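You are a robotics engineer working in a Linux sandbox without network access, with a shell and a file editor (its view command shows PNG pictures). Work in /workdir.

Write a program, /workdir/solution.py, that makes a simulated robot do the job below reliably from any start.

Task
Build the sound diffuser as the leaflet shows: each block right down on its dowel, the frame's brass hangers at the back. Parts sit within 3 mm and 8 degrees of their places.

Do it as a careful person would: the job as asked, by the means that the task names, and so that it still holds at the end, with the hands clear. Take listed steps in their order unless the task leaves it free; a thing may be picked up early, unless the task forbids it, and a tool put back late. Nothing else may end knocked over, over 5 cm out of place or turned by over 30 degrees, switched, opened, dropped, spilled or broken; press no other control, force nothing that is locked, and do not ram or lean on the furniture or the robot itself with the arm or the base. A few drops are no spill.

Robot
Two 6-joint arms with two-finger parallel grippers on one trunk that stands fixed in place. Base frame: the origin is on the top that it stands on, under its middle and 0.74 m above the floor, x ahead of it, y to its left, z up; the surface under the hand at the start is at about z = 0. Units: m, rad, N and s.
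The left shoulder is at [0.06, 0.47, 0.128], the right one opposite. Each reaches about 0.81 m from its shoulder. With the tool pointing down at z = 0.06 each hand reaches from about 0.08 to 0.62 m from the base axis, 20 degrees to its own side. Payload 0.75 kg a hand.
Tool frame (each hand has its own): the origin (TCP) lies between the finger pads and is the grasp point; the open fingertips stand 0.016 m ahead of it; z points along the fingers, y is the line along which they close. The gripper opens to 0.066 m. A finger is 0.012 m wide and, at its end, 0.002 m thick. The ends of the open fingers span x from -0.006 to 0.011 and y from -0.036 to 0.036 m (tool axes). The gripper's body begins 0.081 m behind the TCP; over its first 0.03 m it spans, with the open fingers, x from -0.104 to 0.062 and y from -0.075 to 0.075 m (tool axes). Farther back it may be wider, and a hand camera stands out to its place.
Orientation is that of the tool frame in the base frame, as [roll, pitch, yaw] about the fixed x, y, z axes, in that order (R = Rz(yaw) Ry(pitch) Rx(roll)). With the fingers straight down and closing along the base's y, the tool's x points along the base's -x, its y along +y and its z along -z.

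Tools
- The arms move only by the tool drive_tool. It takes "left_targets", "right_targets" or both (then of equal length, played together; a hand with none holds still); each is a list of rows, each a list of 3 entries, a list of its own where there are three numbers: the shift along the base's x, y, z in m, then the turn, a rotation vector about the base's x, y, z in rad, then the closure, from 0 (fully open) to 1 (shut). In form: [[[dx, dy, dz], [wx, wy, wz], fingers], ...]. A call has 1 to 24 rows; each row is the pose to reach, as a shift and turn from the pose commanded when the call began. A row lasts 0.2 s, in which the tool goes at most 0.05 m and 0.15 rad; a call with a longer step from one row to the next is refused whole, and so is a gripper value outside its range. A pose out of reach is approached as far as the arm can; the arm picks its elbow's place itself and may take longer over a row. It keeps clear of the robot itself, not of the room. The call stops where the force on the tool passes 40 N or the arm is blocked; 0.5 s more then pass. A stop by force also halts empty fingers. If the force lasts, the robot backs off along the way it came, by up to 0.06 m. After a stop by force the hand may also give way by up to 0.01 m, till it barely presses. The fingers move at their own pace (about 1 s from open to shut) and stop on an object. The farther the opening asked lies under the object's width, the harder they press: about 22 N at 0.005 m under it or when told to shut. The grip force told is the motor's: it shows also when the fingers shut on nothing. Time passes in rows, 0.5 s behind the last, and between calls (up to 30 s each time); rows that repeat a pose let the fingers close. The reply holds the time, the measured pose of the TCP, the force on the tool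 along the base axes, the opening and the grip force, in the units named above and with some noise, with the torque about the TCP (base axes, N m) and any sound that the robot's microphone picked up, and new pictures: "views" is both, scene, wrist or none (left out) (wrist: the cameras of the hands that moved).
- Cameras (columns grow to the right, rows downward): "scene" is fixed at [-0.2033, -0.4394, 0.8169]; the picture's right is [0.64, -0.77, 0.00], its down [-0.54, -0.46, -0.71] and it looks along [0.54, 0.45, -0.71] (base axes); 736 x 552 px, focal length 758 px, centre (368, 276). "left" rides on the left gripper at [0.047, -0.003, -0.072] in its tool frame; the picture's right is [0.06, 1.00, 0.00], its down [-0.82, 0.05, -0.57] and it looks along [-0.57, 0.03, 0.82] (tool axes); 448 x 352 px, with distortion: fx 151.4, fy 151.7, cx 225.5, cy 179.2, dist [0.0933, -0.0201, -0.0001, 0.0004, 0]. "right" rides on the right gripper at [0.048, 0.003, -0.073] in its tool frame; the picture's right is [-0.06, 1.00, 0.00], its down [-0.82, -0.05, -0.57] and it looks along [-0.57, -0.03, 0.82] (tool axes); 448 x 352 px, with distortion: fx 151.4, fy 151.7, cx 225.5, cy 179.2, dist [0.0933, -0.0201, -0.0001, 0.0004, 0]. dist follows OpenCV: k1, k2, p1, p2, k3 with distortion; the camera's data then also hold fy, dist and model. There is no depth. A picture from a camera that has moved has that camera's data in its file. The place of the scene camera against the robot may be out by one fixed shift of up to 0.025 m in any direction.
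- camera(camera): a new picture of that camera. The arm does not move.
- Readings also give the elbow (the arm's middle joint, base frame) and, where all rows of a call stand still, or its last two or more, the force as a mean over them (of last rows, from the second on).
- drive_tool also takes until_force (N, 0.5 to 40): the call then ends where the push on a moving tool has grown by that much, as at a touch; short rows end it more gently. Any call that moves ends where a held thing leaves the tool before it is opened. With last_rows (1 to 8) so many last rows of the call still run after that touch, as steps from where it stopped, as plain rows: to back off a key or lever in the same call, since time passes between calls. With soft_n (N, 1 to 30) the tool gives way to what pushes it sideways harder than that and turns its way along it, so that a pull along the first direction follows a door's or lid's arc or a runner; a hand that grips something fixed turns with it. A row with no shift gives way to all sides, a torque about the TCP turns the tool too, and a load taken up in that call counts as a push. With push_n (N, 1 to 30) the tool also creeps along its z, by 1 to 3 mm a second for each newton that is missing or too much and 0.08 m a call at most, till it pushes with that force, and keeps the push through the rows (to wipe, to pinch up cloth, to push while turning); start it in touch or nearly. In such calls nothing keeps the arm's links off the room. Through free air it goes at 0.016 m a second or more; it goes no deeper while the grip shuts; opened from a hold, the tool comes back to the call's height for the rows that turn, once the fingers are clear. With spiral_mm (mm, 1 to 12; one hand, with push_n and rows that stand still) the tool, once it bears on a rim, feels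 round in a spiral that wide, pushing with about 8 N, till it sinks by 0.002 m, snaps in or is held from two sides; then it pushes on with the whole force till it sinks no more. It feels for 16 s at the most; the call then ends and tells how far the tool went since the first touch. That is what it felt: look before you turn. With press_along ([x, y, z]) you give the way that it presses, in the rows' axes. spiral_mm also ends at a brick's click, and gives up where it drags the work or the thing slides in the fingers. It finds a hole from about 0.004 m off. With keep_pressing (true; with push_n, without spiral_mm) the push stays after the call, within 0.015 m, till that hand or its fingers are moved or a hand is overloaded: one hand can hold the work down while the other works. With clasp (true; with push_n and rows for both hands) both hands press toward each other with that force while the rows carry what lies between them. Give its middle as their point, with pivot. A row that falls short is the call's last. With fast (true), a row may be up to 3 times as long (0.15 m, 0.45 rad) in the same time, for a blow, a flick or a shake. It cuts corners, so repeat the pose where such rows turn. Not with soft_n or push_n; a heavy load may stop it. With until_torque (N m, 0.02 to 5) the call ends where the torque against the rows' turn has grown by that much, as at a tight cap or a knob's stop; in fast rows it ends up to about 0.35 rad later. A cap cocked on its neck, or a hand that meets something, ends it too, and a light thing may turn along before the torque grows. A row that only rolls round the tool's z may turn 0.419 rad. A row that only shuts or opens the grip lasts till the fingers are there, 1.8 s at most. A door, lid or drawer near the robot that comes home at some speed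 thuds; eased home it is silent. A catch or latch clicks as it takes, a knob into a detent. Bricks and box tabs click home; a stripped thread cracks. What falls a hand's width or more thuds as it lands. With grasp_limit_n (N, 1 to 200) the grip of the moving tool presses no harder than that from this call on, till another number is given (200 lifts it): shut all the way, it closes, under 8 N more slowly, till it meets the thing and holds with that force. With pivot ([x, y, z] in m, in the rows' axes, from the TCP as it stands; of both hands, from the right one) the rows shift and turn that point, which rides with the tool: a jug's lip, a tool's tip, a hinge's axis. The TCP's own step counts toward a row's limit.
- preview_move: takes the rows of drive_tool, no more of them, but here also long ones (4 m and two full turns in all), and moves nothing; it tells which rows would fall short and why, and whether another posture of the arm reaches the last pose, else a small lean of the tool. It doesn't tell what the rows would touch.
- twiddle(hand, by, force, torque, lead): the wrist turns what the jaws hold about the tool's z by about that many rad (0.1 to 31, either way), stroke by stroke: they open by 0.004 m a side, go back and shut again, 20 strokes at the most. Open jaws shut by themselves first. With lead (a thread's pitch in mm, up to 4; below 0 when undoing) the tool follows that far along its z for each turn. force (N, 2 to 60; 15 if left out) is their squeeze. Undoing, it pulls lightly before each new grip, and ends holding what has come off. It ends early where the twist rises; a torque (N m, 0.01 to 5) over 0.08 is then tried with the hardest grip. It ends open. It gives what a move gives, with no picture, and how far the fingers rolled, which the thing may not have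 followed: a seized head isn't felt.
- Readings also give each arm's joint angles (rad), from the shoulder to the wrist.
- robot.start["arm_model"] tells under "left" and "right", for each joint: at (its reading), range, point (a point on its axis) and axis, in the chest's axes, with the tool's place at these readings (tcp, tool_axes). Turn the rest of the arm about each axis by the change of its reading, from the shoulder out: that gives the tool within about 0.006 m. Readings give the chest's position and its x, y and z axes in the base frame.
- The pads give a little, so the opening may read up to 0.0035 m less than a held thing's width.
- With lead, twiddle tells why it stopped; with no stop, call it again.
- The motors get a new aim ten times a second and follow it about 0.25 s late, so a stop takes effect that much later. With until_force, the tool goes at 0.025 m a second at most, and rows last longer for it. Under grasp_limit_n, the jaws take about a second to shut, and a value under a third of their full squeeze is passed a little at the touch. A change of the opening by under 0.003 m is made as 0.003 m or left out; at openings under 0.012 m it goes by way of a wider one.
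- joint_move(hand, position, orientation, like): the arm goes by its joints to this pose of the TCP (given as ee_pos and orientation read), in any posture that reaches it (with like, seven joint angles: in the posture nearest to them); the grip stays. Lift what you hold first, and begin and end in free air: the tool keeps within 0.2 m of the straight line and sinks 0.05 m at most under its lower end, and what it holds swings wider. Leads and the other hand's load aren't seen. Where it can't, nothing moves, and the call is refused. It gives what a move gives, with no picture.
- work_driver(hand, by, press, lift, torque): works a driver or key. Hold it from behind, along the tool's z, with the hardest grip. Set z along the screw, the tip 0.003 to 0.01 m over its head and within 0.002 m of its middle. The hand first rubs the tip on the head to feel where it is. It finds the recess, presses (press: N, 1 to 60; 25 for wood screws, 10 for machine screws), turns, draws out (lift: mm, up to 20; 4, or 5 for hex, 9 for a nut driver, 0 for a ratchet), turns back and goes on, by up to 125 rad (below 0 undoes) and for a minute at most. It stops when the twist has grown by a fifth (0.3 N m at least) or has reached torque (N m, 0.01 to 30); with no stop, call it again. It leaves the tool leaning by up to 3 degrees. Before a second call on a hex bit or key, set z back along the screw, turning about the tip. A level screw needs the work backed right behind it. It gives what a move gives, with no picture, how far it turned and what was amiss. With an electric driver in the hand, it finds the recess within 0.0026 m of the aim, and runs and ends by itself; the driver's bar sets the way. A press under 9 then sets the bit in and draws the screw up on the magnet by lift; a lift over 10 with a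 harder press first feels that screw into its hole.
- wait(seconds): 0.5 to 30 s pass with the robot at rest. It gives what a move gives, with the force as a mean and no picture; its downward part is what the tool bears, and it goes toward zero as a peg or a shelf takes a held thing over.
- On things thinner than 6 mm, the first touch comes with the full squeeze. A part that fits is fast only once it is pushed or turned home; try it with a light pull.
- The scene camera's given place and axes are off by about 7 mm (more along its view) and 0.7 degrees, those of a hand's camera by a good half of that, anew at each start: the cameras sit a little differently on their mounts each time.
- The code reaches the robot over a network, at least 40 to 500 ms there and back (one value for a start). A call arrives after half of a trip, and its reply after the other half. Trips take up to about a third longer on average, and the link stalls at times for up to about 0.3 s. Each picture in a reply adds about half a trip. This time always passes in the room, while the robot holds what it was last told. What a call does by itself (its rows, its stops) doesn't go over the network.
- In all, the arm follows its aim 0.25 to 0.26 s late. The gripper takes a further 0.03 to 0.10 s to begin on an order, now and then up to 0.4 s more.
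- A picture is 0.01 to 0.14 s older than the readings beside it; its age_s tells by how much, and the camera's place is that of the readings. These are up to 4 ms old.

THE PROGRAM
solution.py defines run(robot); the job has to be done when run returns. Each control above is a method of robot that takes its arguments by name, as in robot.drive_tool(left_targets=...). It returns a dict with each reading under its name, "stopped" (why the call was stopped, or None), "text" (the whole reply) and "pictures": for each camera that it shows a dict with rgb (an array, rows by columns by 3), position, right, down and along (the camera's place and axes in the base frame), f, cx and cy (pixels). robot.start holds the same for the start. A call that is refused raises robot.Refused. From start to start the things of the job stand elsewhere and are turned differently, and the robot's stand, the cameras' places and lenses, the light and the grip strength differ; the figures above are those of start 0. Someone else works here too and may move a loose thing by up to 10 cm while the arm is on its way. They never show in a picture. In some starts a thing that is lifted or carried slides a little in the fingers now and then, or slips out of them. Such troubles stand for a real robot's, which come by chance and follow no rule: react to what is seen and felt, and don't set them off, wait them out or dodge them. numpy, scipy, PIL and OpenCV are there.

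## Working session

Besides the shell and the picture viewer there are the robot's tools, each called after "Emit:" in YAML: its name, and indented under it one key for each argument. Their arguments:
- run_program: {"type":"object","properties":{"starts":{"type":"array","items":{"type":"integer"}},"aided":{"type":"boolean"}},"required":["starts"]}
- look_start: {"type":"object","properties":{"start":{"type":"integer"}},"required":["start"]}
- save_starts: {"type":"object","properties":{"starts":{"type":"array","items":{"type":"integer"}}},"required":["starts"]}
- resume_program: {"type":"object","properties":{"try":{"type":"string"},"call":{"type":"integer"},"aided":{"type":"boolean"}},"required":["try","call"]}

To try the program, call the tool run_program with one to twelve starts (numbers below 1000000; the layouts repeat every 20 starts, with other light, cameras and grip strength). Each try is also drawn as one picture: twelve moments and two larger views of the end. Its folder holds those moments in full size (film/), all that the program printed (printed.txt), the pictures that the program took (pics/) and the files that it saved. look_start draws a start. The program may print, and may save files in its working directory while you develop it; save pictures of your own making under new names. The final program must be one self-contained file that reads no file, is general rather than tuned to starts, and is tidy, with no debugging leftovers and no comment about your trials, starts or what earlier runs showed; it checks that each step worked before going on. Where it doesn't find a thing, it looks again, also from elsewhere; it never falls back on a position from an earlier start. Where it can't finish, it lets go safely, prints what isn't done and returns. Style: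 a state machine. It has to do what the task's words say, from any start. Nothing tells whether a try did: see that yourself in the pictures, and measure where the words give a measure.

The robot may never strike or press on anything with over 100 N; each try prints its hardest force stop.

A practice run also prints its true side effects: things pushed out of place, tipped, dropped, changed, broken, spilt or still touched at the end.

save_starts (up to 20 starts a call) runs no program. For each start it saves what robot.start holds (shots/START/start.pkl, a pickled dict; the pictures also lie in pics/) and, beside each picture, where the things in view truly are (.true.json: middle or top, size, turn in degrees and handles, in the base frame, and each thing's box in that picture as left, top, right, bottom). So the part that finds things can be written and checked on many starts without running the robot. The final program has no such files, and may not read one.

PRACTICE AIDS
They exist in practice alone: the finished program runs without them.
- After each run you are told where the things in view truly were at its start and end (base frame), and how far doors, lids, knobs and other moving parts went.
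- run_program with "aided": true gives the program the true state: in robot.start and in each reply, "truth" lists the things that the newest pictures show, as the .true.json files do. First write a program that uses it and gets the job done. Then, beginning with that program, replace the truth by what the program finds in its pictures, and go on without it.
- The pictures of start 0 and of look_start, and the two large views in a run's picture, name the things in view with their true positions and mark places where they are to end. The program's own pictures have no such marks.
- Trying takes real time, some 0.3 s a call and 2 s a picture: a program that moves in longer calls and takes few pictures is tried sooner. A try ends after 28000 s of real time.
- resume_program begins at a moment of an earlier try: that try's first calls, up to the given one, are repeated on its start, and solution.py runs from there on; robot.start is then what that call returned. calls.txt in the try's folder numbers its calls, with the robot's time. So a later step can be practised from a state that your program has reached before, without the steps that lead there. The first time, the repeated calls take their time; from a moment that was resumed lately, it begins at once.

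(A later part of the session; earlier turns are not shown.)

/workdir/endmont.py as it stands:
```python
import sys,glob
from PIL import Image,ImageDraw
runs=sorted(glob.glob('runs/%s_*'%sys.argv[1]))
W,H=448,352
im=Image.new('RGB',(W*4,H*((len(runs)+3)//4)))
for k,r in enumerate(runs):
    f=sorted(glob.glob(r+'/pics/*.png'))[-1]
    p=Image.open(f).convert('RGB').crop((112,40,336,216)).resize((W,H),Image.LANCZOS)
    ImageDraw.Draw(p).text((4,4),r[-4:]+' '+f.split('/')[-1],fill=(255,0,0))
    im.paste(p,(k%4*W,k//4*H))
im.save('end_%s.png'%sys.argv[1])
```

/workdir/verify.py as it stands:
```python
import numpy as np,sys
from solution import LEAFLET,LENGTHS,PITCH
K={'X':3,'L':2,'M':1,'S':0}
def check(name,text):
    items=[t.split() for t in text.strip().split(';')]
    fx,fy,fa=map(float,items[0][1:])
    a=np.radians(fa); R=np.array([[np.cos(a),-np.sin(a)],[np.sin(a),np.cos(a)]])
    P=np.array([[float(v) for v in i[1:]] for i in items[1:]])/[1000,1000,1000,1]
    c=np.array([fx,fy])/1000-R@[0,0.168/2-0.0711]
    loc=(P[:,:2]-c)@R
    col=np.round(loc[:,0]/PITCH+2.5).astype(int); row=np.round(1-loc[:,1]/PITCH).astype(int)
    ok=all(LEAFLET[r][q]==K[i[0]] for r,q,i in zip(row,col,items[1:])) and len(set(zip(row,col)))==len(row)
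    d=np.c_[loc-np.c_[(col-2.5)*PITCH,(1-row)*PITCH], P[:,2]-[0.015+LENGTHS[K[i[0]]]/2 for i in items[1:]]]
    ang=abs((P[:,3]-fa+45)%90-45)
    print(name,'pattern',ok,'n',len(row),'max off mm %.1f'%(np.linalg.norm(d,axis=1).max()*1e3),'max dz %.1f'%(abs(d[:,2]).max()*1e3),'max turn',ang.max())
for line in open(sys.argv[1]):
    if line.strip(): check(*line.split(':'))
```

View /workdir/end_057.png

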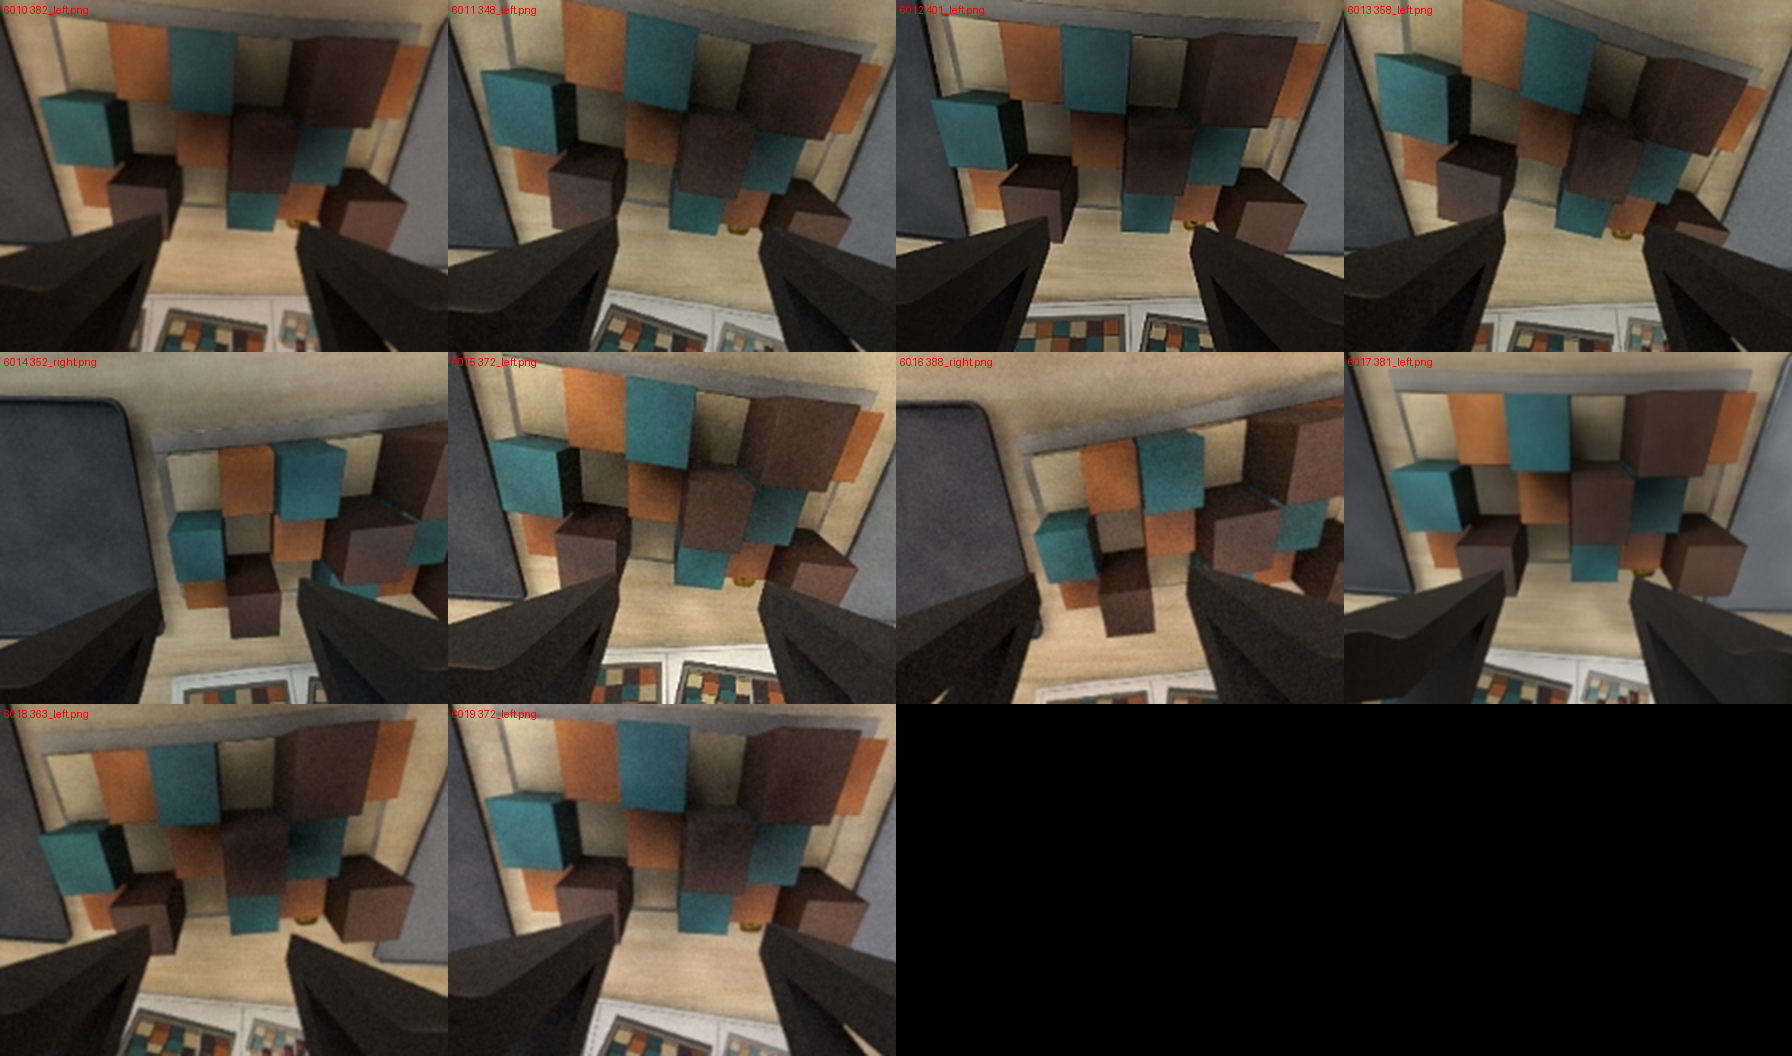

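Emit:
run_program:
  starts: [7000,7001,7002,7003,7004,7005,7006,7007,7008,7009]

```text
start 7000: the program ran to its end; ended at 772 s after 294 calls; force stops 0; side effects: none; picture: runs/058_start7000/film.png
truly, at the start (base frame, m): diffuser frame middle [0.303, 0.055, 0.016], turned -92.0 degrees; extra long block middle [0.388, 0.423, 0.057], turned -83.0 degrees; extra long block middle [0.399, -0.15, 0.057], turned -95.0 degrees; extra long block middle [0.394, 0.354, 0.057], turned -81.0 degrees; long block middle [0.402, -0.22, 0.044], turned -95.0 degrees; long block middle [0.401, 0.283, 0.044], turned -89.0 degrees; extra long block middle [0.401, -0.288, 0.057], turned -92.0 degrees; medium block middle [0.318, 0.414, 0.032], turned -87.0 degrees; long block middle [0.331, -0.149, 0.044], turned -93.0 degrees; long block middle [0.324, 0.343, 0.044], turned -90.0 degrees; medium block middle [0.329, -0.222, 0.032], turned -95.0 degrees; medium block middle [0.332, 0.275, 0.032], turned -80.0 degrees; medium block middle [0.33, -0.29, 0.032], turned -87.0 degrees; medium block middle [0.246, 0.405, 0.032], turned -88.0 degrees; short block middle [0.261, -0.15, 0.019], turned -91.0 degrees; short block middle [0.253, 0.337, 0.019], turned -80.0 degrees
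truly, at the end (base frame, m): diffuser frame middle [0.303, 0.055, 0.016], turned -92.0 degrees; extra long block middle [0.333, 0.151, 0.068], turned -92.0 degrees; extra long block middle [0.328, -0.005, 0.068], turned -92.0 degrees; extra long block middle [0.253, 0.115, 0.068], turned -92.0 degrees; long block middle [0.251, 0.037, 0.055], turned -92.0 degrees; long block middle [0.33, 0.073, 0.055], turned -92.0 degrees; extra long block middle [0.291, 0.075, 0.068], turned -2.0 degrees; medium block middle [0.331, 0.112, 0.043], turned 179.0 degrees; long block middle [0.287, -0.043, 0.055], turned -92.0 degrees; long block middle [0.292, 0.114, 0.055], turned -92.0 degrees; medium block middle [0.327, -0.045, 0.043], turned -92.0 degrees; medium block middle [0.29, 0.035, 0.043], turned 178.0 degrees; medium block middle [0.25, -0.003, 0.043], turned -2.0 degrees; medium block middle [0.254, 0.154, 0.043], turned -92.0 degrees; short block middle [0.289, -0.004, 0.03], turned -2.0 degrees; short block middle [0.294, 0.153, 0.03], turned 178.0 degrees
The diffuser is built.

start 7001: the program ran to its end; ended at 710 s after 307 calls; force stops 0; side effects: none; picture: runs/058_start7001/film.png
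truly, at the start (base frame, m): diffuser frame middle [0.313, 0.093, 0.016], turned -88.0 degrees; extra long block middle [0.39, 0.449, 0.057], turned -86.0 degrees; extra long block middle [0.416, -0.098, 0.057], turned 78.0 degrees; extra long block middle [0.393, 0.38, 0.057], turned -85.0 degrees; long block middle [0.402, -0.17, 0.044], turned -95.0 degrees; long block middle [0.395, 0.308, 0.044], turned -92.0 degrees; extra long block middle [0.401, -0.238, 0.057], turned -92.0 degrees; medium block middle [0.32, 0.444, 0.032], turned -90.0 degrees; long block middle [0.331, -0.099, 0.044], turned -93.0 degrees; long block middle [0.322, 0.373, 0.044], turned -93.0 degrees; medium block middle [0.329, -0.172, 0.032], turned -95.0 degrees; medium block middle [0.327, 0.304, 0.032], turned -83.0 degrees; medium block middle [0.33, -0.24, 0.032], turned -87.0 degrees; medium block middle [0.247, 0.439, 0.032], turned -91.0 degrees; short block middle [0.261, -0.1, 0.019], turned -91.0 degrees; short block middle [0.251, 0.371, 0.019], turned -83.0 degrees
truly, at the end (base frame, m): diffuser frame middle [0.313, 0.093, 0.016], turned -88.0 degrees; extra long block middle [0.337, 0.191, 0.068], turned -178.0 degrees; extra long block middle [0.3, 0.112, 0.068], turned 91.0 degrees; extra long block middle [0.26, 0.15, 0.068], turned -89.0 degrees; long block middle [0.262, 0.072, 0.055], turned -89.0 degrees; long block middle [0.339, 0.113, 0.055], turned -88.0 degrees; extra long block middle [0.341, 0.035, 0.068], turned 1.0 degrees; medium block middle [0.338, 0.153, 0.043], turned -178.0 degrees; long block middle [0.303, -0.005, 0.055], turned -178.0 degrees; long block middle [0.299, 0.151, 0.055], turned -88.0 degrees; medium block middle [0.342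, -0.005, 0.043], turned 1.0 degrees; medium block middle [0.301, 0.073, 0.043], turned -178.0 degrees; medium block middle [0.263, 0.032, 0.043], turned 2.0 degrees; medium block middle [0.259, 0.19, 0.043], turned -89.0 degrees; short block middle [0.302, 0.034, 0.03], turned 2.0 degrees; short block middle [0.298, 0.191, 0.03], turned -178.0 degrees
The diffuser is built.

start 7002: the program ran to its end; ended at 734 s after 316 calls; force stops 0; side effects: none; picture: runs/058_start7002/film.png
truly, at the start (base frame, m): diffuser frame middle [0.307, 0.109, 0.016], turned -83.0 degrees; extra long block middle [0.398, 0.457, 0.057], turned -90.0 degrees; extra long block middle [0.41, -0.082, 0.057], turned -84.0 degrees; extra long block middle [0.397, 0.388, 0.057], turned -88.0 degrees; long block middle [0.401, -0.164, 0.044], turned -93.0 degrees; long block middle [0.394, 0.317, 0.044], turned -96.0 degrees; extra long block middle [0.412, -0.246, 0.057], turned -23.0 degrees; medium block middle [0.328, 0.457, 0.032], turned -94.0 degrees; long block middle [0.327, -0.096, 0.044], turned -90.0 degrees; long block middle [0.325, 0.386, 0.044], turned -97.0 degrees; medium block middle [0.328, -0.169, 0.032], turned -93.0 degrees; medium block middle [0.325, 0.317, 0.032], turned -87.0 degrees; medium block middle [0.332, -0.237, 0.032], turned -85.0 degrees; medium block middle [0.255, 0.457, 0.032], turned -95.0 degrees; short block middle [0.257, -0.099, 0.019], turned -89.0 degrees; short block middle [0.254, 0.389, 0.019], turned -87.0 degrees
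truly, at the end (base frame, m): diffuser frame middle [0.307, 0.109, 0.016], turned -83.0 degrees; extra long block middle [0.248, 0.161, 0.068], turned -82.0 degrees; extra long block middle [0.341, 0.054, 0.068], turned -83.0 degrees; extra long block middle [0.321, 0.209, 0.068], turned -173.0 degrees; long block middle [0.258, 0.083, 0.055], turned 8.0 degrees; long block middle [0.331, 0.131, 0.055], turned -82.0 degrees; extra long block middle [0.292, 0.126, 0.068], turned 7.0 degrees; medium block middle [0.297, 0.088, 0.043], turned -172.0 degrees; long block middle [0.307, 0.01, 0.055], turned -173.0 degrees; long block middle [0.287, 0.166, 0.055], turned -83.0 degrees; medium block middle [0.346, 0.015, 0.043], turned -83.0 degrees; medium block middle [0.326, 0.171, 0.043], turned -172.0 degrees; medium block middle [0.263, 0.043, 0.043], turned 8.0 degrees; medium block middle [0.244, 0.199, 0.043], turned -83.0 degrees; short block middle [0.268, 0.005, 0.03], turned 7.0 degrees; short block middle [0.282, 0.204, 0.03], turned -173.0 degrees
Setback: another block is not where it was
The diffuser is built.

start 7003: the program ran to its end; ended at 716 s after 332 calls; force stops 0; side effects: none; picture: runs/058_start7003/film.png
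truly, at the start (base frame, m): diffuser frame middle [0.327, 0.118, 0.016], turned -82.0 degrees; extra long block middle [0.402, 0.461, 0.057], turned -89.0 degrees; extra long block middle [0.4, -0.105, 0.057], turned -98.0 degrees; extra long block middle [0.401, 0.392, 0.057], turned -87.0 degrees; long block middle [0.399, -0.175, 0.044], turned -98.0 degrees; long block middle [0.399, 0.32, 0.044], turned -95.0 degrees; extra long block middle [0.41, -0.252, 0.057], turned 167.0 degrees; medium block middle [0.331, 0.46, 0.032], turned -93.0 degrees; long block middle [0.332, -0.101, 0.044], turned -95.0 degrees; long block middle [0.33, 0.389, 0.044], turned -96.0 degrees; medium block middle [0.326, -0.173, 0.032], turned -98.0 degrees; medium block middle [0.331, 0.319, 0.032], turned -86.0 degrees; medium block middle [0.324, -0.242, 0.032], turned -90.0 degrees; medium block middle [0.258, 0.458, 0.032], turned -94.0 degrees; short block middle [0.262, -0.098, 0.019], turned -94.0 degrees; short block middle [0.259, 0.39, 0.019], turned -86.0 degrees
truly, at the end (base frame, m): diffuser frame middle [0.327, 0.118, 0.016], turned -82.0 degrees; extra long block middle [0.266, 0.168, 0.068], turned -83.0 degrees; extra long block middle [0.361, 0.064, 0.068], turned -82.0 degrees; extra long block middle [0.338, 0.218, 0.068], turned -172.0 degrees; long block middle [0.278, 0.091, 0.055], turned -81.0 degrees; long block middle [0.35, 0.141, 0.055], turned -82.0 degrees; extra long block middle [0.311, 0.136, 0.068], turned -81.0 degrees; medium block middle [0.317, 0.096, 0.043], turned -172.0 degrees; long block middle [0.328, 0.019, 0.055], turned -82.0 degrees; long block middle [0.305, 0.175, 0.055], turned -82.0 degrees; medium block middle [0.284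, 0.052, 0.043], turned -81.0 degrees; medium block middle [0.344, 0.18, 0.043], turned -172.0 degrees; medium block middle [0.367, 0.025, 0.043], turned 8.0 degrees; medium block middle [0.261, 0.208, 0.043], turned -82.0 degrees; short block middle [0.272, 0.13, 0.03], turned 9.0 degrees; short block middle [0.3, 0.213, 0.03], turned -172.0 degrees
The diffuser is built.

start 7004: the program ran to its end; ended at 715 s after 326 calls; force stops 0; side effects: none; picture: runs/058_start7004/film.png
truly, at the start (base frame, m): diffuser frame middle [0.316, 0.09, 0.016], turned -89.0 degrees; extra long block middle [0.386, 0.456, 0.057], turned -84.0 degrees; extra long block middle [0.399, -0.101, 0.057], turned -95.0 degrees; extra long block middle [0.391, 0.387, 0.057], turned -82.0 degrees; long block middle [0.402, -0.17, 0.044], turned -95.0 degrees; long block middle [0.396, 0.316, 0.044], turned -90.0 degrees; extra long block middle [0.401, -0.238, 0.057], turned -92.0 degrees; medium block middle [0.316, 0.449, 0.032], turned -88.0 degrees; long block middle [0.331, -0.1, 0.044], turned -93.0 degrees; long block middle [0.32, 0.378, 0.044], turned -91.0 degrees; medium block middle [0.329, -0.172, 0.032], turned -95.0 degrees; medium block middle [0.327, 0.309, 0.032], turned -81.0 degrees; medium block middle [0.33, -0.24, 0.032], turned -87.0 degrees; medium block middle [0.243, 0.441, 0.032], turned -89.0 degrees; short block middle [0.261, -0.1, 0.019], turned -91.0 degrees; short block middle [0.25, 0.373, 0.019], turned -81.0 degrees
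truly, at the end (base frame, m): diffuser frame middle [0.316, 0.09, 0.016], turned -89.0 degrees; extra long block middle [0.341, 0.188, 0.068], turned -89.0 degrees; extra long block middle [0.343, 0.031, 0.068], turned -89.0 degrees; extra long block middle [0.263, 0.147, 0.068], turned -91.0 degrees; long block middle [0.264, 0.07, 0.055], turned -89.0 degrees; long block middle [0.342, 0.11, 0.055], turned -89.0 degrees; extra long block middle [0.303, 0.109, 0.068], turned 1.0 degrees; medium block middle [0.341, 0.148, 0.043], turned -179.0 degrees; long block middle [0.304, -0.008, 0.055], turned -90.0 degrees; long block middle [0.302, 0.148, 0.055], turned -89.0 degrees; medium block middle [0.344, -0.008, 0.043], turned 1.0 degrees; medium block middle [0.303, 0.069, 0.043], turned -179.0 degrees; medium block middle [0.264, 0.03, 0.043], turned 1.0 degrees; medium block middle [0.263, 0.187, 0.043], turned -89.0 degrees; short block middle [0.343, 0.071, 0.03], turned 0.0 degrees; short block middle [0.302, 0.187, 0.03], turned -179.0 degrees
Setback: the right arm was stopped: stopped in row 4 (right hand): the held thing left the tool; the commanded pose is now the measured one
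Setback: the right arm was stopped: stopped in row 9 (right hand): the held thing left the tool; the commanded pose is now the measured one
The diffuser is built.

start 7005: the program ran to its end; ended at 771 s after 335 calls; force stops 0; side effects: none; picture: runs/058_start7005/film.png
truly, at the start (base frame, m): diffuser frame middle [0.311, 0.101, 0.016], turned -81.0 degrees; extra long block middle [0.402, 0.461, 0.057], turned -89.0 degrees; extra long block middle [0.399, -0.101, 0.057], turned -95.0 degrees; extra long block middle [0.401, 0.392, 0.057], turned -87.0 degrees; long block middle [0.402, -0.17, 0.044], turned -95.0 degrees; long block middle [0.399, 0.32, 0.044], turned -95.0 degrees; extra long block middle [0.401, -0.238, 0.057], turned -92.0 degrees; medium block middle [0.331, 0.459, 0.032], turned -93.0 degrees; long block middle [0.331, -0.1, 0.044], turned -93.0 degrees; long block middle [0.33, 0.389, 0.044], turned -96.0 degrees; medium block middle [0.329, -0.172, 0.032], turned -95.0 degrees; medium block middle [0.331, 0.319, 0.032], turned -86.0 degrees; medium block middle [0.33, -0.24, 0.032], turned -87.0 degrees; medium block middle [0.258, 0.458, 0.032], turned -94.0 degrees; short block middle [0.261, -0.1, 0.019], turned -91.0 degrees; short block middle [0.259, 0.39, 0.019], turned -86.0 degrees
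truly, at the end (base frame, m): diffuser frame middle [0.311, 0.101, 0.016], turned -81.0 degrees; extra long block middle [0.25, 0.152, 0.068], turned -82.0 degrees; extra long block middle [0.346, 0.047, 0.068], turned -81.0 degrees; extra long block middle [0.322, 0.202, 0.068], turned -171.0 degrees; long block middle [0.262, 0.074, 0.055], turned -82.0 degrees; long block middle [0.334, 0.125, 0.055], turned -81.0 degrees; extra long block middle [0.295, 0.119, 0.068], turned 8.0 degrees; medium block middle [0.328, 0.164, 0.043], turned -171.0 degrees; long block middle [0.313, 0.003, 0.055], turned -81.0 degrees; long block middle [0.289, 0.158, 0.055], turned -82.0 degrees; medium block middle [0.351, 0.008, 0.043], turned -81.0 degrees; medium block middle [0.301, 0.08, 0.043], turned -171.0 degrees; medium block middle [0.268, 0.035, 0.043], turned 9.0 degrees; medium block middle [0.245, 0.19, 0.043], turned -82.0 degrees; short block middle [0.307, 0.041, 0.03], turned 8.0 degrees; short block middle [0.283, 0.196, 0.03], turned -171.0 degrees
The diffuser is built.

start 7006: the program ran to its end; ended at 742 s after 318 calls; force stops 0; side effects: none; picture: runs/058_start7006/film.png
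truly, at the start (base frame, m): diffuser frame middle [0.201, 0.015, 0.016], turned -84.0 degrees; extra long block middle [0.294, 0.369, 0.057], turned 80.0 degrees; extra long block middle [0.312, -0.198, 0.057], turned 57.0 degrees; extra long block middle [0.301, 0.283, 0.057], turned -89.0 degrees; long block middle [0.302, -0.27, 0.044], turned -95.0 degrees; long block middle [0.297, 0.212, 0.044], turned -97.0 degrees; extra long block middle [0.301, -0.338, 0.057], turned -92.0 degrees; medium block middle [0.234, 0.353, 0.032], turned -95.0 degrees; long block middle [0.231, -0.199, 0.044], turned -93.0 degrees; long block middle [0.23, 0.283, 0.044], turned -98.0 degrees; medium block middle [0.229, -0.272, 0.032], turned -95.0 degrees; medium block middle [0.228, 0.213, 0.032], turned -88.0 degrees; medium block middle [0.23, -0.34, 0.032], turned -87.0 degrees; medium block middle [0.161, 0.355, 0.032], turned -96.0 degrees; short block middle [0.161, -0.2, 0.019], turned -91.0 degrees; short block middle [0.159, 0.287, 0.019], turned -88.0 degrees
truly, at the end (base frame, m): diffuser frame middle [0.201, 0.014, 0.016], turned -84.0 degrees; extra long block middle [0.217, 0.115, 0.068], turned 6.0 degrees; extra long block middle [0.187, 0.033, 0.068], turned 96.0 degrees; extra long block middle [0.144, 0.068, 0.068], turned 96.0 degrees; long block middle [0.151, -0.01, 0.055], turned -84.0 degrees; long block middle [0.226, 0.037, 0.055], turned -84.0 degrees; extra long block middle [0.234, -0.041, 0.068], turned 6.0 degrees; medium block middle [0.19, -0.006, 0.043], turned -174.0 degrees; long block middle [0.199, -0.084, 0.055], turned -84.0 degrees; long block middle [0.183, 0.072, 0.055], turned -84.0 degrees; medium block middle [0.238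, -0.081, 0.043], turned -84.0 degrees; medium block middle [0.221, 0.076, 0.043], turned -85.0 degrees; medium block middle [0.155, -0.05, 0.043], turned 6.0 degrees; medium block middle [0.14, 0.107, 0.043], turned -84.0 degrees; short block middle [0.195, -0.045, 0.03], turned 6.0 degrees; short block middle [0.147, 0.028, 0.03], turned 96.0 degrees
Setback: the right arm was stopped: stopped in row 4 (right hand): the held thing left the tool; the commanded pose is now the measured one
The diffuser is built.

start 7007: the program ran to its end; ended at 789 s after 337 calls; force stops 0; side effects: none; picture: runs/058_start7007/film.png
truly, at the start (base frame, m): diffuser frame middle [0.328, 0.106, 0.016], turned -87.0 degrees; extra long block middle [0.393, 0.45, 0.057], turned -87.0 degrees; extra long block middle [0.399, -0.101, 0.057], turned -95.0 degrees; extra long block middle [0.394, 0.381, 0.057], turned -85.0 degrees; long block middle [0.402, -0.17, 0.044], turned -95.0 degrees; long block middle [0.395, 0.31, 0.044], turned -93.0 degrees; extra long block middle [0.389, -0.25, 0.057], turned -112.0 degrees; medium block middle [0.336, 0.448, 0.032], turned 92.0 degrees; long block middle [0.331, -0.1, 0.044], turned -93.0 degrees; long block middle [0.323, 0.376, 0.044], turned -94.0 degrees; medium block middle [0.329, -0.172, 0.032], turned -95.0 degrees; medium block middle [0.327, 0.306, 0.032], turned -84.0 degrees; medium block middle [0.325, -0.252, 0.032], turned 176.0 degrees; medium block middle [0.25, 0.443, 0.032], turned -92.0 degrees; short block middle [0.261, -0.1, 0.019], turned -91.0 degrees; short block middle [0.252, 0.375, 0.019], turned -84.0 degrees
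truly, at the end (base frame, m): diffuser frame middle [0.328, 0.107, 0.016], turned -87.0 degrees; extra long block middle [0.349, 0.206, 0.068], turned -87.0 degrees; extra long block middle [0.314, 0.125, 0.068], turned -86.0 degrees; extra long block middle [0.273, 0.162, 0.068], turned -86.0 degrees; long block middle [0.278, 0.084, 0.055], turned -87.0 degrees; long block middle [0.354, 0.128, 0.055], turned -87.0 degrees; extra long block middle [0.358, 0.049, 0.068], turned -87.0 degrees; medium block middle [0.316, 0.086, 0.043], turned 4.0 degrees; long block middle [0.321, 0.008, 0.055], turned -87.0 degrees; long block middle [0.312, 0.165, 0.055], turned -87.0 degrees; medium block middle [0.28, 0.044, 0.043], turned -86.0 degrees; medium block middle [0.351, 0.167, 0.043], turned -176.0 degrees; medium block middle [0.361, 0.01, 0.043], turned -87.0 degrees; medium block middle [0.271, 0.201, 0.043], turned -87.0 degrees; short block middle [0.319, 0.047, 0.03], turned 4.0 degrees; short block middle [0.309, 0.203, 0.03], turned -177.0 degrees
Setback: the right arm was stopped: stopped in row 4 (right hand): the held thing left the tool; the commanded pose is now the measured one
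The diffuser is built.

start 7008: the program ran to its end; ended at 676 s after 307 calls; force stops 0; side effects: none; picture: runs/058_start7008/film.png
truly, at the start (base frame, m): diffuser frame middle [0.309, 0.109, 0.016], turned -85.0 degrees; extra long block middle [0.391, 0.454, 0.057], turned -87.0 degrees; extra long block middle [0.379, -0.106, 0.057], turned -13.0 degrees; extra long block middle [0.393, 0.385, 0.057], turned -85.0 degrees; long block middle [0.391, -0.185, 0.044], turned -97.0 degrees; long block middle [0.395, 0.314, 0.044], turned -92.0 degrees; extra long block middle [0.389, -0.254, 0.057], turned -93.0 degrees; medium block middle [0.321, 0.45, 0.032], turned -91.0 degrees; long block middle [0.322, -0.113, 0.044], turned -94.0 degrees; long block middle [0.322, 0.379, 0.044], turned -93.0 degrees; medium block middle [0.318, -0.185, 0.032], turned -97.0 degrees; medium block middle [0.326, 0.31, 0.032], turned -84.0 degrees; medium block middle [0.318, -0.254, 0.032], turned -89.0 degrees; medium block middle [0.248, 0.446, 0.032], turned -92.0 degrees; short block middle [0.253, -0.111, 0.019], turned -93.0 degrees; short block middle [0.251, 0.378, 0.019], turned -84.0 degrees
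truly, at the end (base frame, m): diffuser frame middle [0.309, 0.109, 0.016], turned -85.0 degrees; extra long block middle [0.327, 0.209, 0.068], turned -175.0 degrees; extra long block middle [0.34, 0.053, 0.068], turned 5.0 degrees; extra long block middle [0.252, 0.163, 0.068], turned -86.0 degrees; long block middle [0.259, 0.086, 0.055], turned -85.0 degrees; long block middle [0.334, 0.131, 0.055], turned -85.0 degrees; extra long block middle [0.294, 0.128, 0.068], turned 5.0 degrees; medium block middle [0.33, 0.17, 0.043], turned -175.0 degrees; long block middle [0.305, 0.011, 0.055], turned -85.0 degrees; long block middle [0.291, 0.167, 0.055], turned -85.0 degrees; medium block middle [0.262, 0.046, 0.043], turned 5.0 degrees; medium block middle [0.298, 0.088, 0.043], turned -175.0 degrees; medium block middle [0.344, 0.014, 0.043], turned 5.0 degrees; medium block middle [0.249, 0.203, 0.043], turned -85.0 degrees; short block middle [0.337, 0.092, 0.03], turned 5.0 degrees; short block middle [0.288, 0.206, 0.03], turned -175.0 degrees
Setback: the block is not where it seemed to be
The diffuser is built.

start 7009: the program ran to its end; ended at 707 s after 321 calls; force stops 0; side effects: none; picture: runs/058_start7009/film.png
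truly, at the start (base frame, m): diffuser frame middle [0.322, 0.102, 0.016], turned -92.0 degrees; extra long block middle [0.387, 0.463, 0.057], turned -84.0 degrees; extra long block middle [0.399, -0.1, 0.057], turned -95.0 degrees; extra long block middle [0.392, 0.394, 0.057], turned -83.0 degrees; long block middle [0.402, -0.17, 0.044], turned -95.0 degrees; long block middle [0.396, 0.323, 0.044], turned -90.0 degrees; extra long block middle [0.401, -0.238, 0.057], turned -92.0 degrees; medium block middle [0.317, 0.456, 0.032], turned -89.0 degrees; long block middle [0.317, -0.101, 0.044], turned 7.0 degrees; long block middle [0.321, 0.386, 0.044], turned -91.0 degrees; medium block middle [0.329, -0.172, 0.032], turned -95.0 degrees; medium block middle [0.328, 0.316, 0.032], turned -82.0 degrees; medium block middle [0.336, -0.255, 0.032], turned 73.0 degrees; medium block middle [0.245, 0.449, 0.032], turned -90.0 degrees; short block middle [0.261, -0.1, 0.019], turned -91.0 degrees; short block middle [0.25, 0.381, 0.019], turned -81.0 degrees
truly, at the end (base frame, m): diffuser frame middle [0.322, 0.102, 0.016], turned -92.0 degrees; extra long block middle [0.352, 0.199, 0.068], turned -93.0 degrees; extra long block middle [0.31, 0.122, 0.068], turned -3.0 degrees; extra long block middle [0.272, 0.163, 0.068], turned -93.0 degrees; long block middle [0.269, 0.085, 0.055], turned -92.0 degrees; long block middle [0.349, 0.121, 0.055], turned -92.0 degrees; extra long block middle [0.346, 0.042, 0.068], turned -3.0 degrees; medium block middle [0.351, 0.16, 0.043], turned -93.0 degrees; long block middle [0.305, 0.005, 0.055], turned -2.0 degrees; long block middle [0.312, 0.162, 0.055], turned -92.0 degrees; medium block middle [0.344, 0.003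, 0.043], turned 178.0 degrees; medium block middle [0.309, 0.083, 0.043], turned 177.0 degrees; medium block middle [0.268, 0.045, 0.043], turned 178.0 degrees; medium block middle [0.274, 0.202, 0.043], turned -93.0 degrees; short block middle [0.347, 0.082, 0.03], turned -2.0 degrees; short block middle [0.313, 0.201, 0.03], turned 178.0 degrees
Setback: the right arm was stopped: stopped in row 4 (right hand): the held thing left the tool; the commanded pose is now the measured one
The diffuser is built.
```

```bash
cd /workdir && cat > ends058.txt <<'EOF'
7000:F 303 55 -92;X 333 151 68 -92;X 328 -5 68 -92;X 253 115 68 -92;L 251 37 55 -92;L 330 73 55 -92;X 291 75 68 -2;M 331 112 43 179;L 287 -43 55 -92;L 292 114 55 -92;M 327 -45 43 -92;M 290 35 43 178;M 250 -3 43 -2;M 254 154 43 -92;S 289 -4 30 -2;S 294 153 30 178
7001:F 313 93 -88;X 337 191 68 -178;X 300 112 68 91;X 260 150 68 -89;L 262 72 55 -89;L 339 113 55 -88;X 341 35 68 1;M 338 153 43 -178;L 303 -5 55 -178;L 299 151 55 -88;M 342 -5 43 1;M 301 73 43 -178;M 263 32 43 2;M 259 190 43 -89;S 302 34 30 2;S 298 191 30 -178
7002:F 307 109 -83;X 248 161 68 -82;X 341 54 68 -83;X 321 209 68 -173;L 258 83 55 8;L 331 131 55 -82;X 292 126 68 7;M 297 88 43 -172;L 307 10 55 -173;L 287 166 55 -83;M 346 15 43 -83;M 326 171 43 -172;M 263 43 43 8;M 244 199 43 -83;S 268 5 30 7;S 282 204 30 -173
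7003:F 327 118 -82;X 266 168 68 -83;X 361 64 68 -82;X 338 218 68 -172;L 278 91 55 -81;L 350 141 55 -82;X 311 136 68 -81;M 317 96 43 -172;L 328 19 55 -82;L 305 175 55 -82;M 284 52 43 -81;M 344 180 43 -172;M 367 25 43 8;M 261 208 43 -82;S 272 130 30 9;S 300 213 30 -172
7004:F 316 90 -89;X 341 188 68 -89;X 343 31 68 -89;X 263 147 68 -91;L 264 70 55 -89;L 342 110 55 -89;X 303 109 68 1;M 341 148 43 -179;L 304 -8 55 -90;L 302 148 55 -89;M 344 -8 43 1;M 303 69 43 -179;M 264 30 43 1;M 263 187 43 -89;S 343 71 30 0;S 302 187 30 -179
7005:F 311 101 -81;X 250 152 68 -82;X 346 47 68 -81;X 322 202 68 -171;L 262 74 55 -82;L 334 125 55 -81;X 295 119 68 8;M 328 164 43 -171;L 313 3 55 -81;L 289 158 55 -82;M 351 8 43 -81;M 301 80 43 -171;M 268 35 43 9;M 245 190 43 -82;S 307 41 30 8;S 283 196 30 -171
7006:F 201 14 -84;X 217 115 68 6;X 187 33 68 96;X 144 68 68 96;L 151 -10 55 -84;L 226 37 55 -84;X 234 -41 68 6;M 190 -6 43 -174;L 199 -84 55 -84;L 183 72 55 -84;M 238 -81 43 -84;M 221 76 43 -85;M 155 -50 43 6;M 140 107 43 -84;S 195 -45 30 6;S 147 28 30 96
7007:F 328 107 -87;X 349 206 68 -87;X 314 125 68 -86;X 273 162 68 -86;L 278 84 55 -87;L 354 128 55 -87;X 358 49 68 -87;M 316 86 43 4;L 321 8 55 -87;L 312 165 55 -87;M 280 44 43 -86;M 351 167 43 -176;M 361 10 43 -87;M 271 201 43 -87;S 319 47 30 4;S 309 203 30 -177
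7008:F 309 109 -85;X 327 209 68 -175;X 340 53 68 5;X 252 163 68 -86;L 259 86 55 -85;L 334 131 55 -85;X 294 128 68 5;M 330 170 43 -175;L 305 11 55 -85;L 291 167 55 -85;M 262 46 43 5;M 298 88 43 -175;M 344 14 43 5;M 249 203 43 -85;S 337 92 30 5;S 288 206 30 -175
7009:F 322 102 -92;X 352 199 68 -93;X 310 122 68 -3;X 272 163 68 -93;L 269 85 55 -92;L 349 121 55 -92;X 346 42 68 -3;M 351 160 43 -93;L 305 5 55 -2;L 312 162 55 -92;M 344 3 43 178;M 309 83 43 177;M 268 45 43 178;M 274 202 43 -93;S 347 82 30 -2;S 313 201 30 178
EOF
python3 verify.py ends058.txt; python3 endmont.py 058; python3 -c "
from PIL import Image
i=Image.open('end_058.png'); i.resize((i.width*3//4,i.height*3//4)).save('end_058s.png')"; md5sum solution.py final_v4.py; grep -c "held thing left" runs/05[78]*/printed.txt
```

```text
7000 pattern True n 15 max off mm 1.9 max dz 0.5 max turn 1.0
7001 pattern True n 15 max off mm 1.8 max dz 0.5 max turn 1.0
7002 pattern True n 15 max off mm 1.6 max dz 0.5 max turn 1.0
7003 pattern True n 15 max off mm 1.7 max dz 0.5 max turn 1.0
7004 pattern True n 15 max off mm 1.4 max dz 0.5 max turn 2.0
7005 pattern True n 15 max off mm 1.4 max dz 0.5 max turn 1.0
7006 pattern True n 15 max off mm 1.6 max dz 0.5 max turn 1.0
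7007 pattern True n 15 max off mm 2.0 max dz 0.5 max turn 1.0
7008 pattern True n 15 max off mm 1.3 max dz 0.5 max turn 1.0
7009 pattern True n 15 max off mm 1.3 max dz 0.5 max turn 1.0
58f14d5c2f5fc889fbdc3684e360a1ad  solution.py
58f14d5c2f5fc889fbdc3684e360a1ad  final_v4.py
runs/057_start6010/printed.txt:0
runs/057_start6011/printed.txt:0
runs/057_start6012/printed.txt:1
runs/057_start6013/printed.txt:0
runs/057_start6014/printed.txt:0
runs/057_start6015/printed.txt:0
runs/057_start6016/printed.txt:1
runs/057_start6017/printed.txt:1
runs/057_start6018/printed.txt:0
runs/057_start6019/printed.txt:0
runs/058_start7000/printed.txt:0
runs/058_start7001/printed.txt:0
runs/058_start7002/printed.txt:0
runs/058_start7003/printed.txt:0
runs/058_start7004/printed.txt:2
runs/058_start7005/printed.txt:0
runs/058_start7006/printed.txt:1
runs/058_start7007/printed.txt:1
runs/058_start7008/printed.txt:0
runs/058_start7009/printed.txt:1
```

View /workdir/end_058s.png

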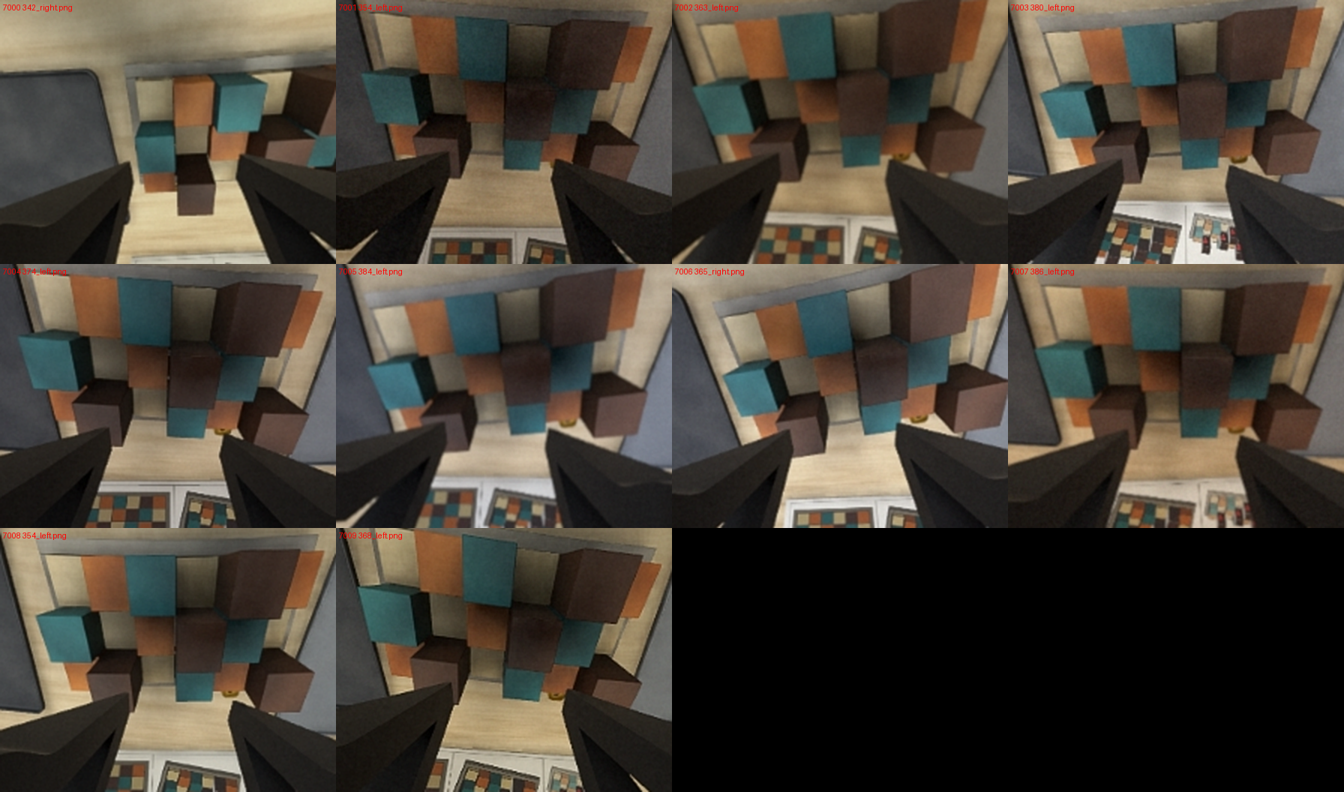

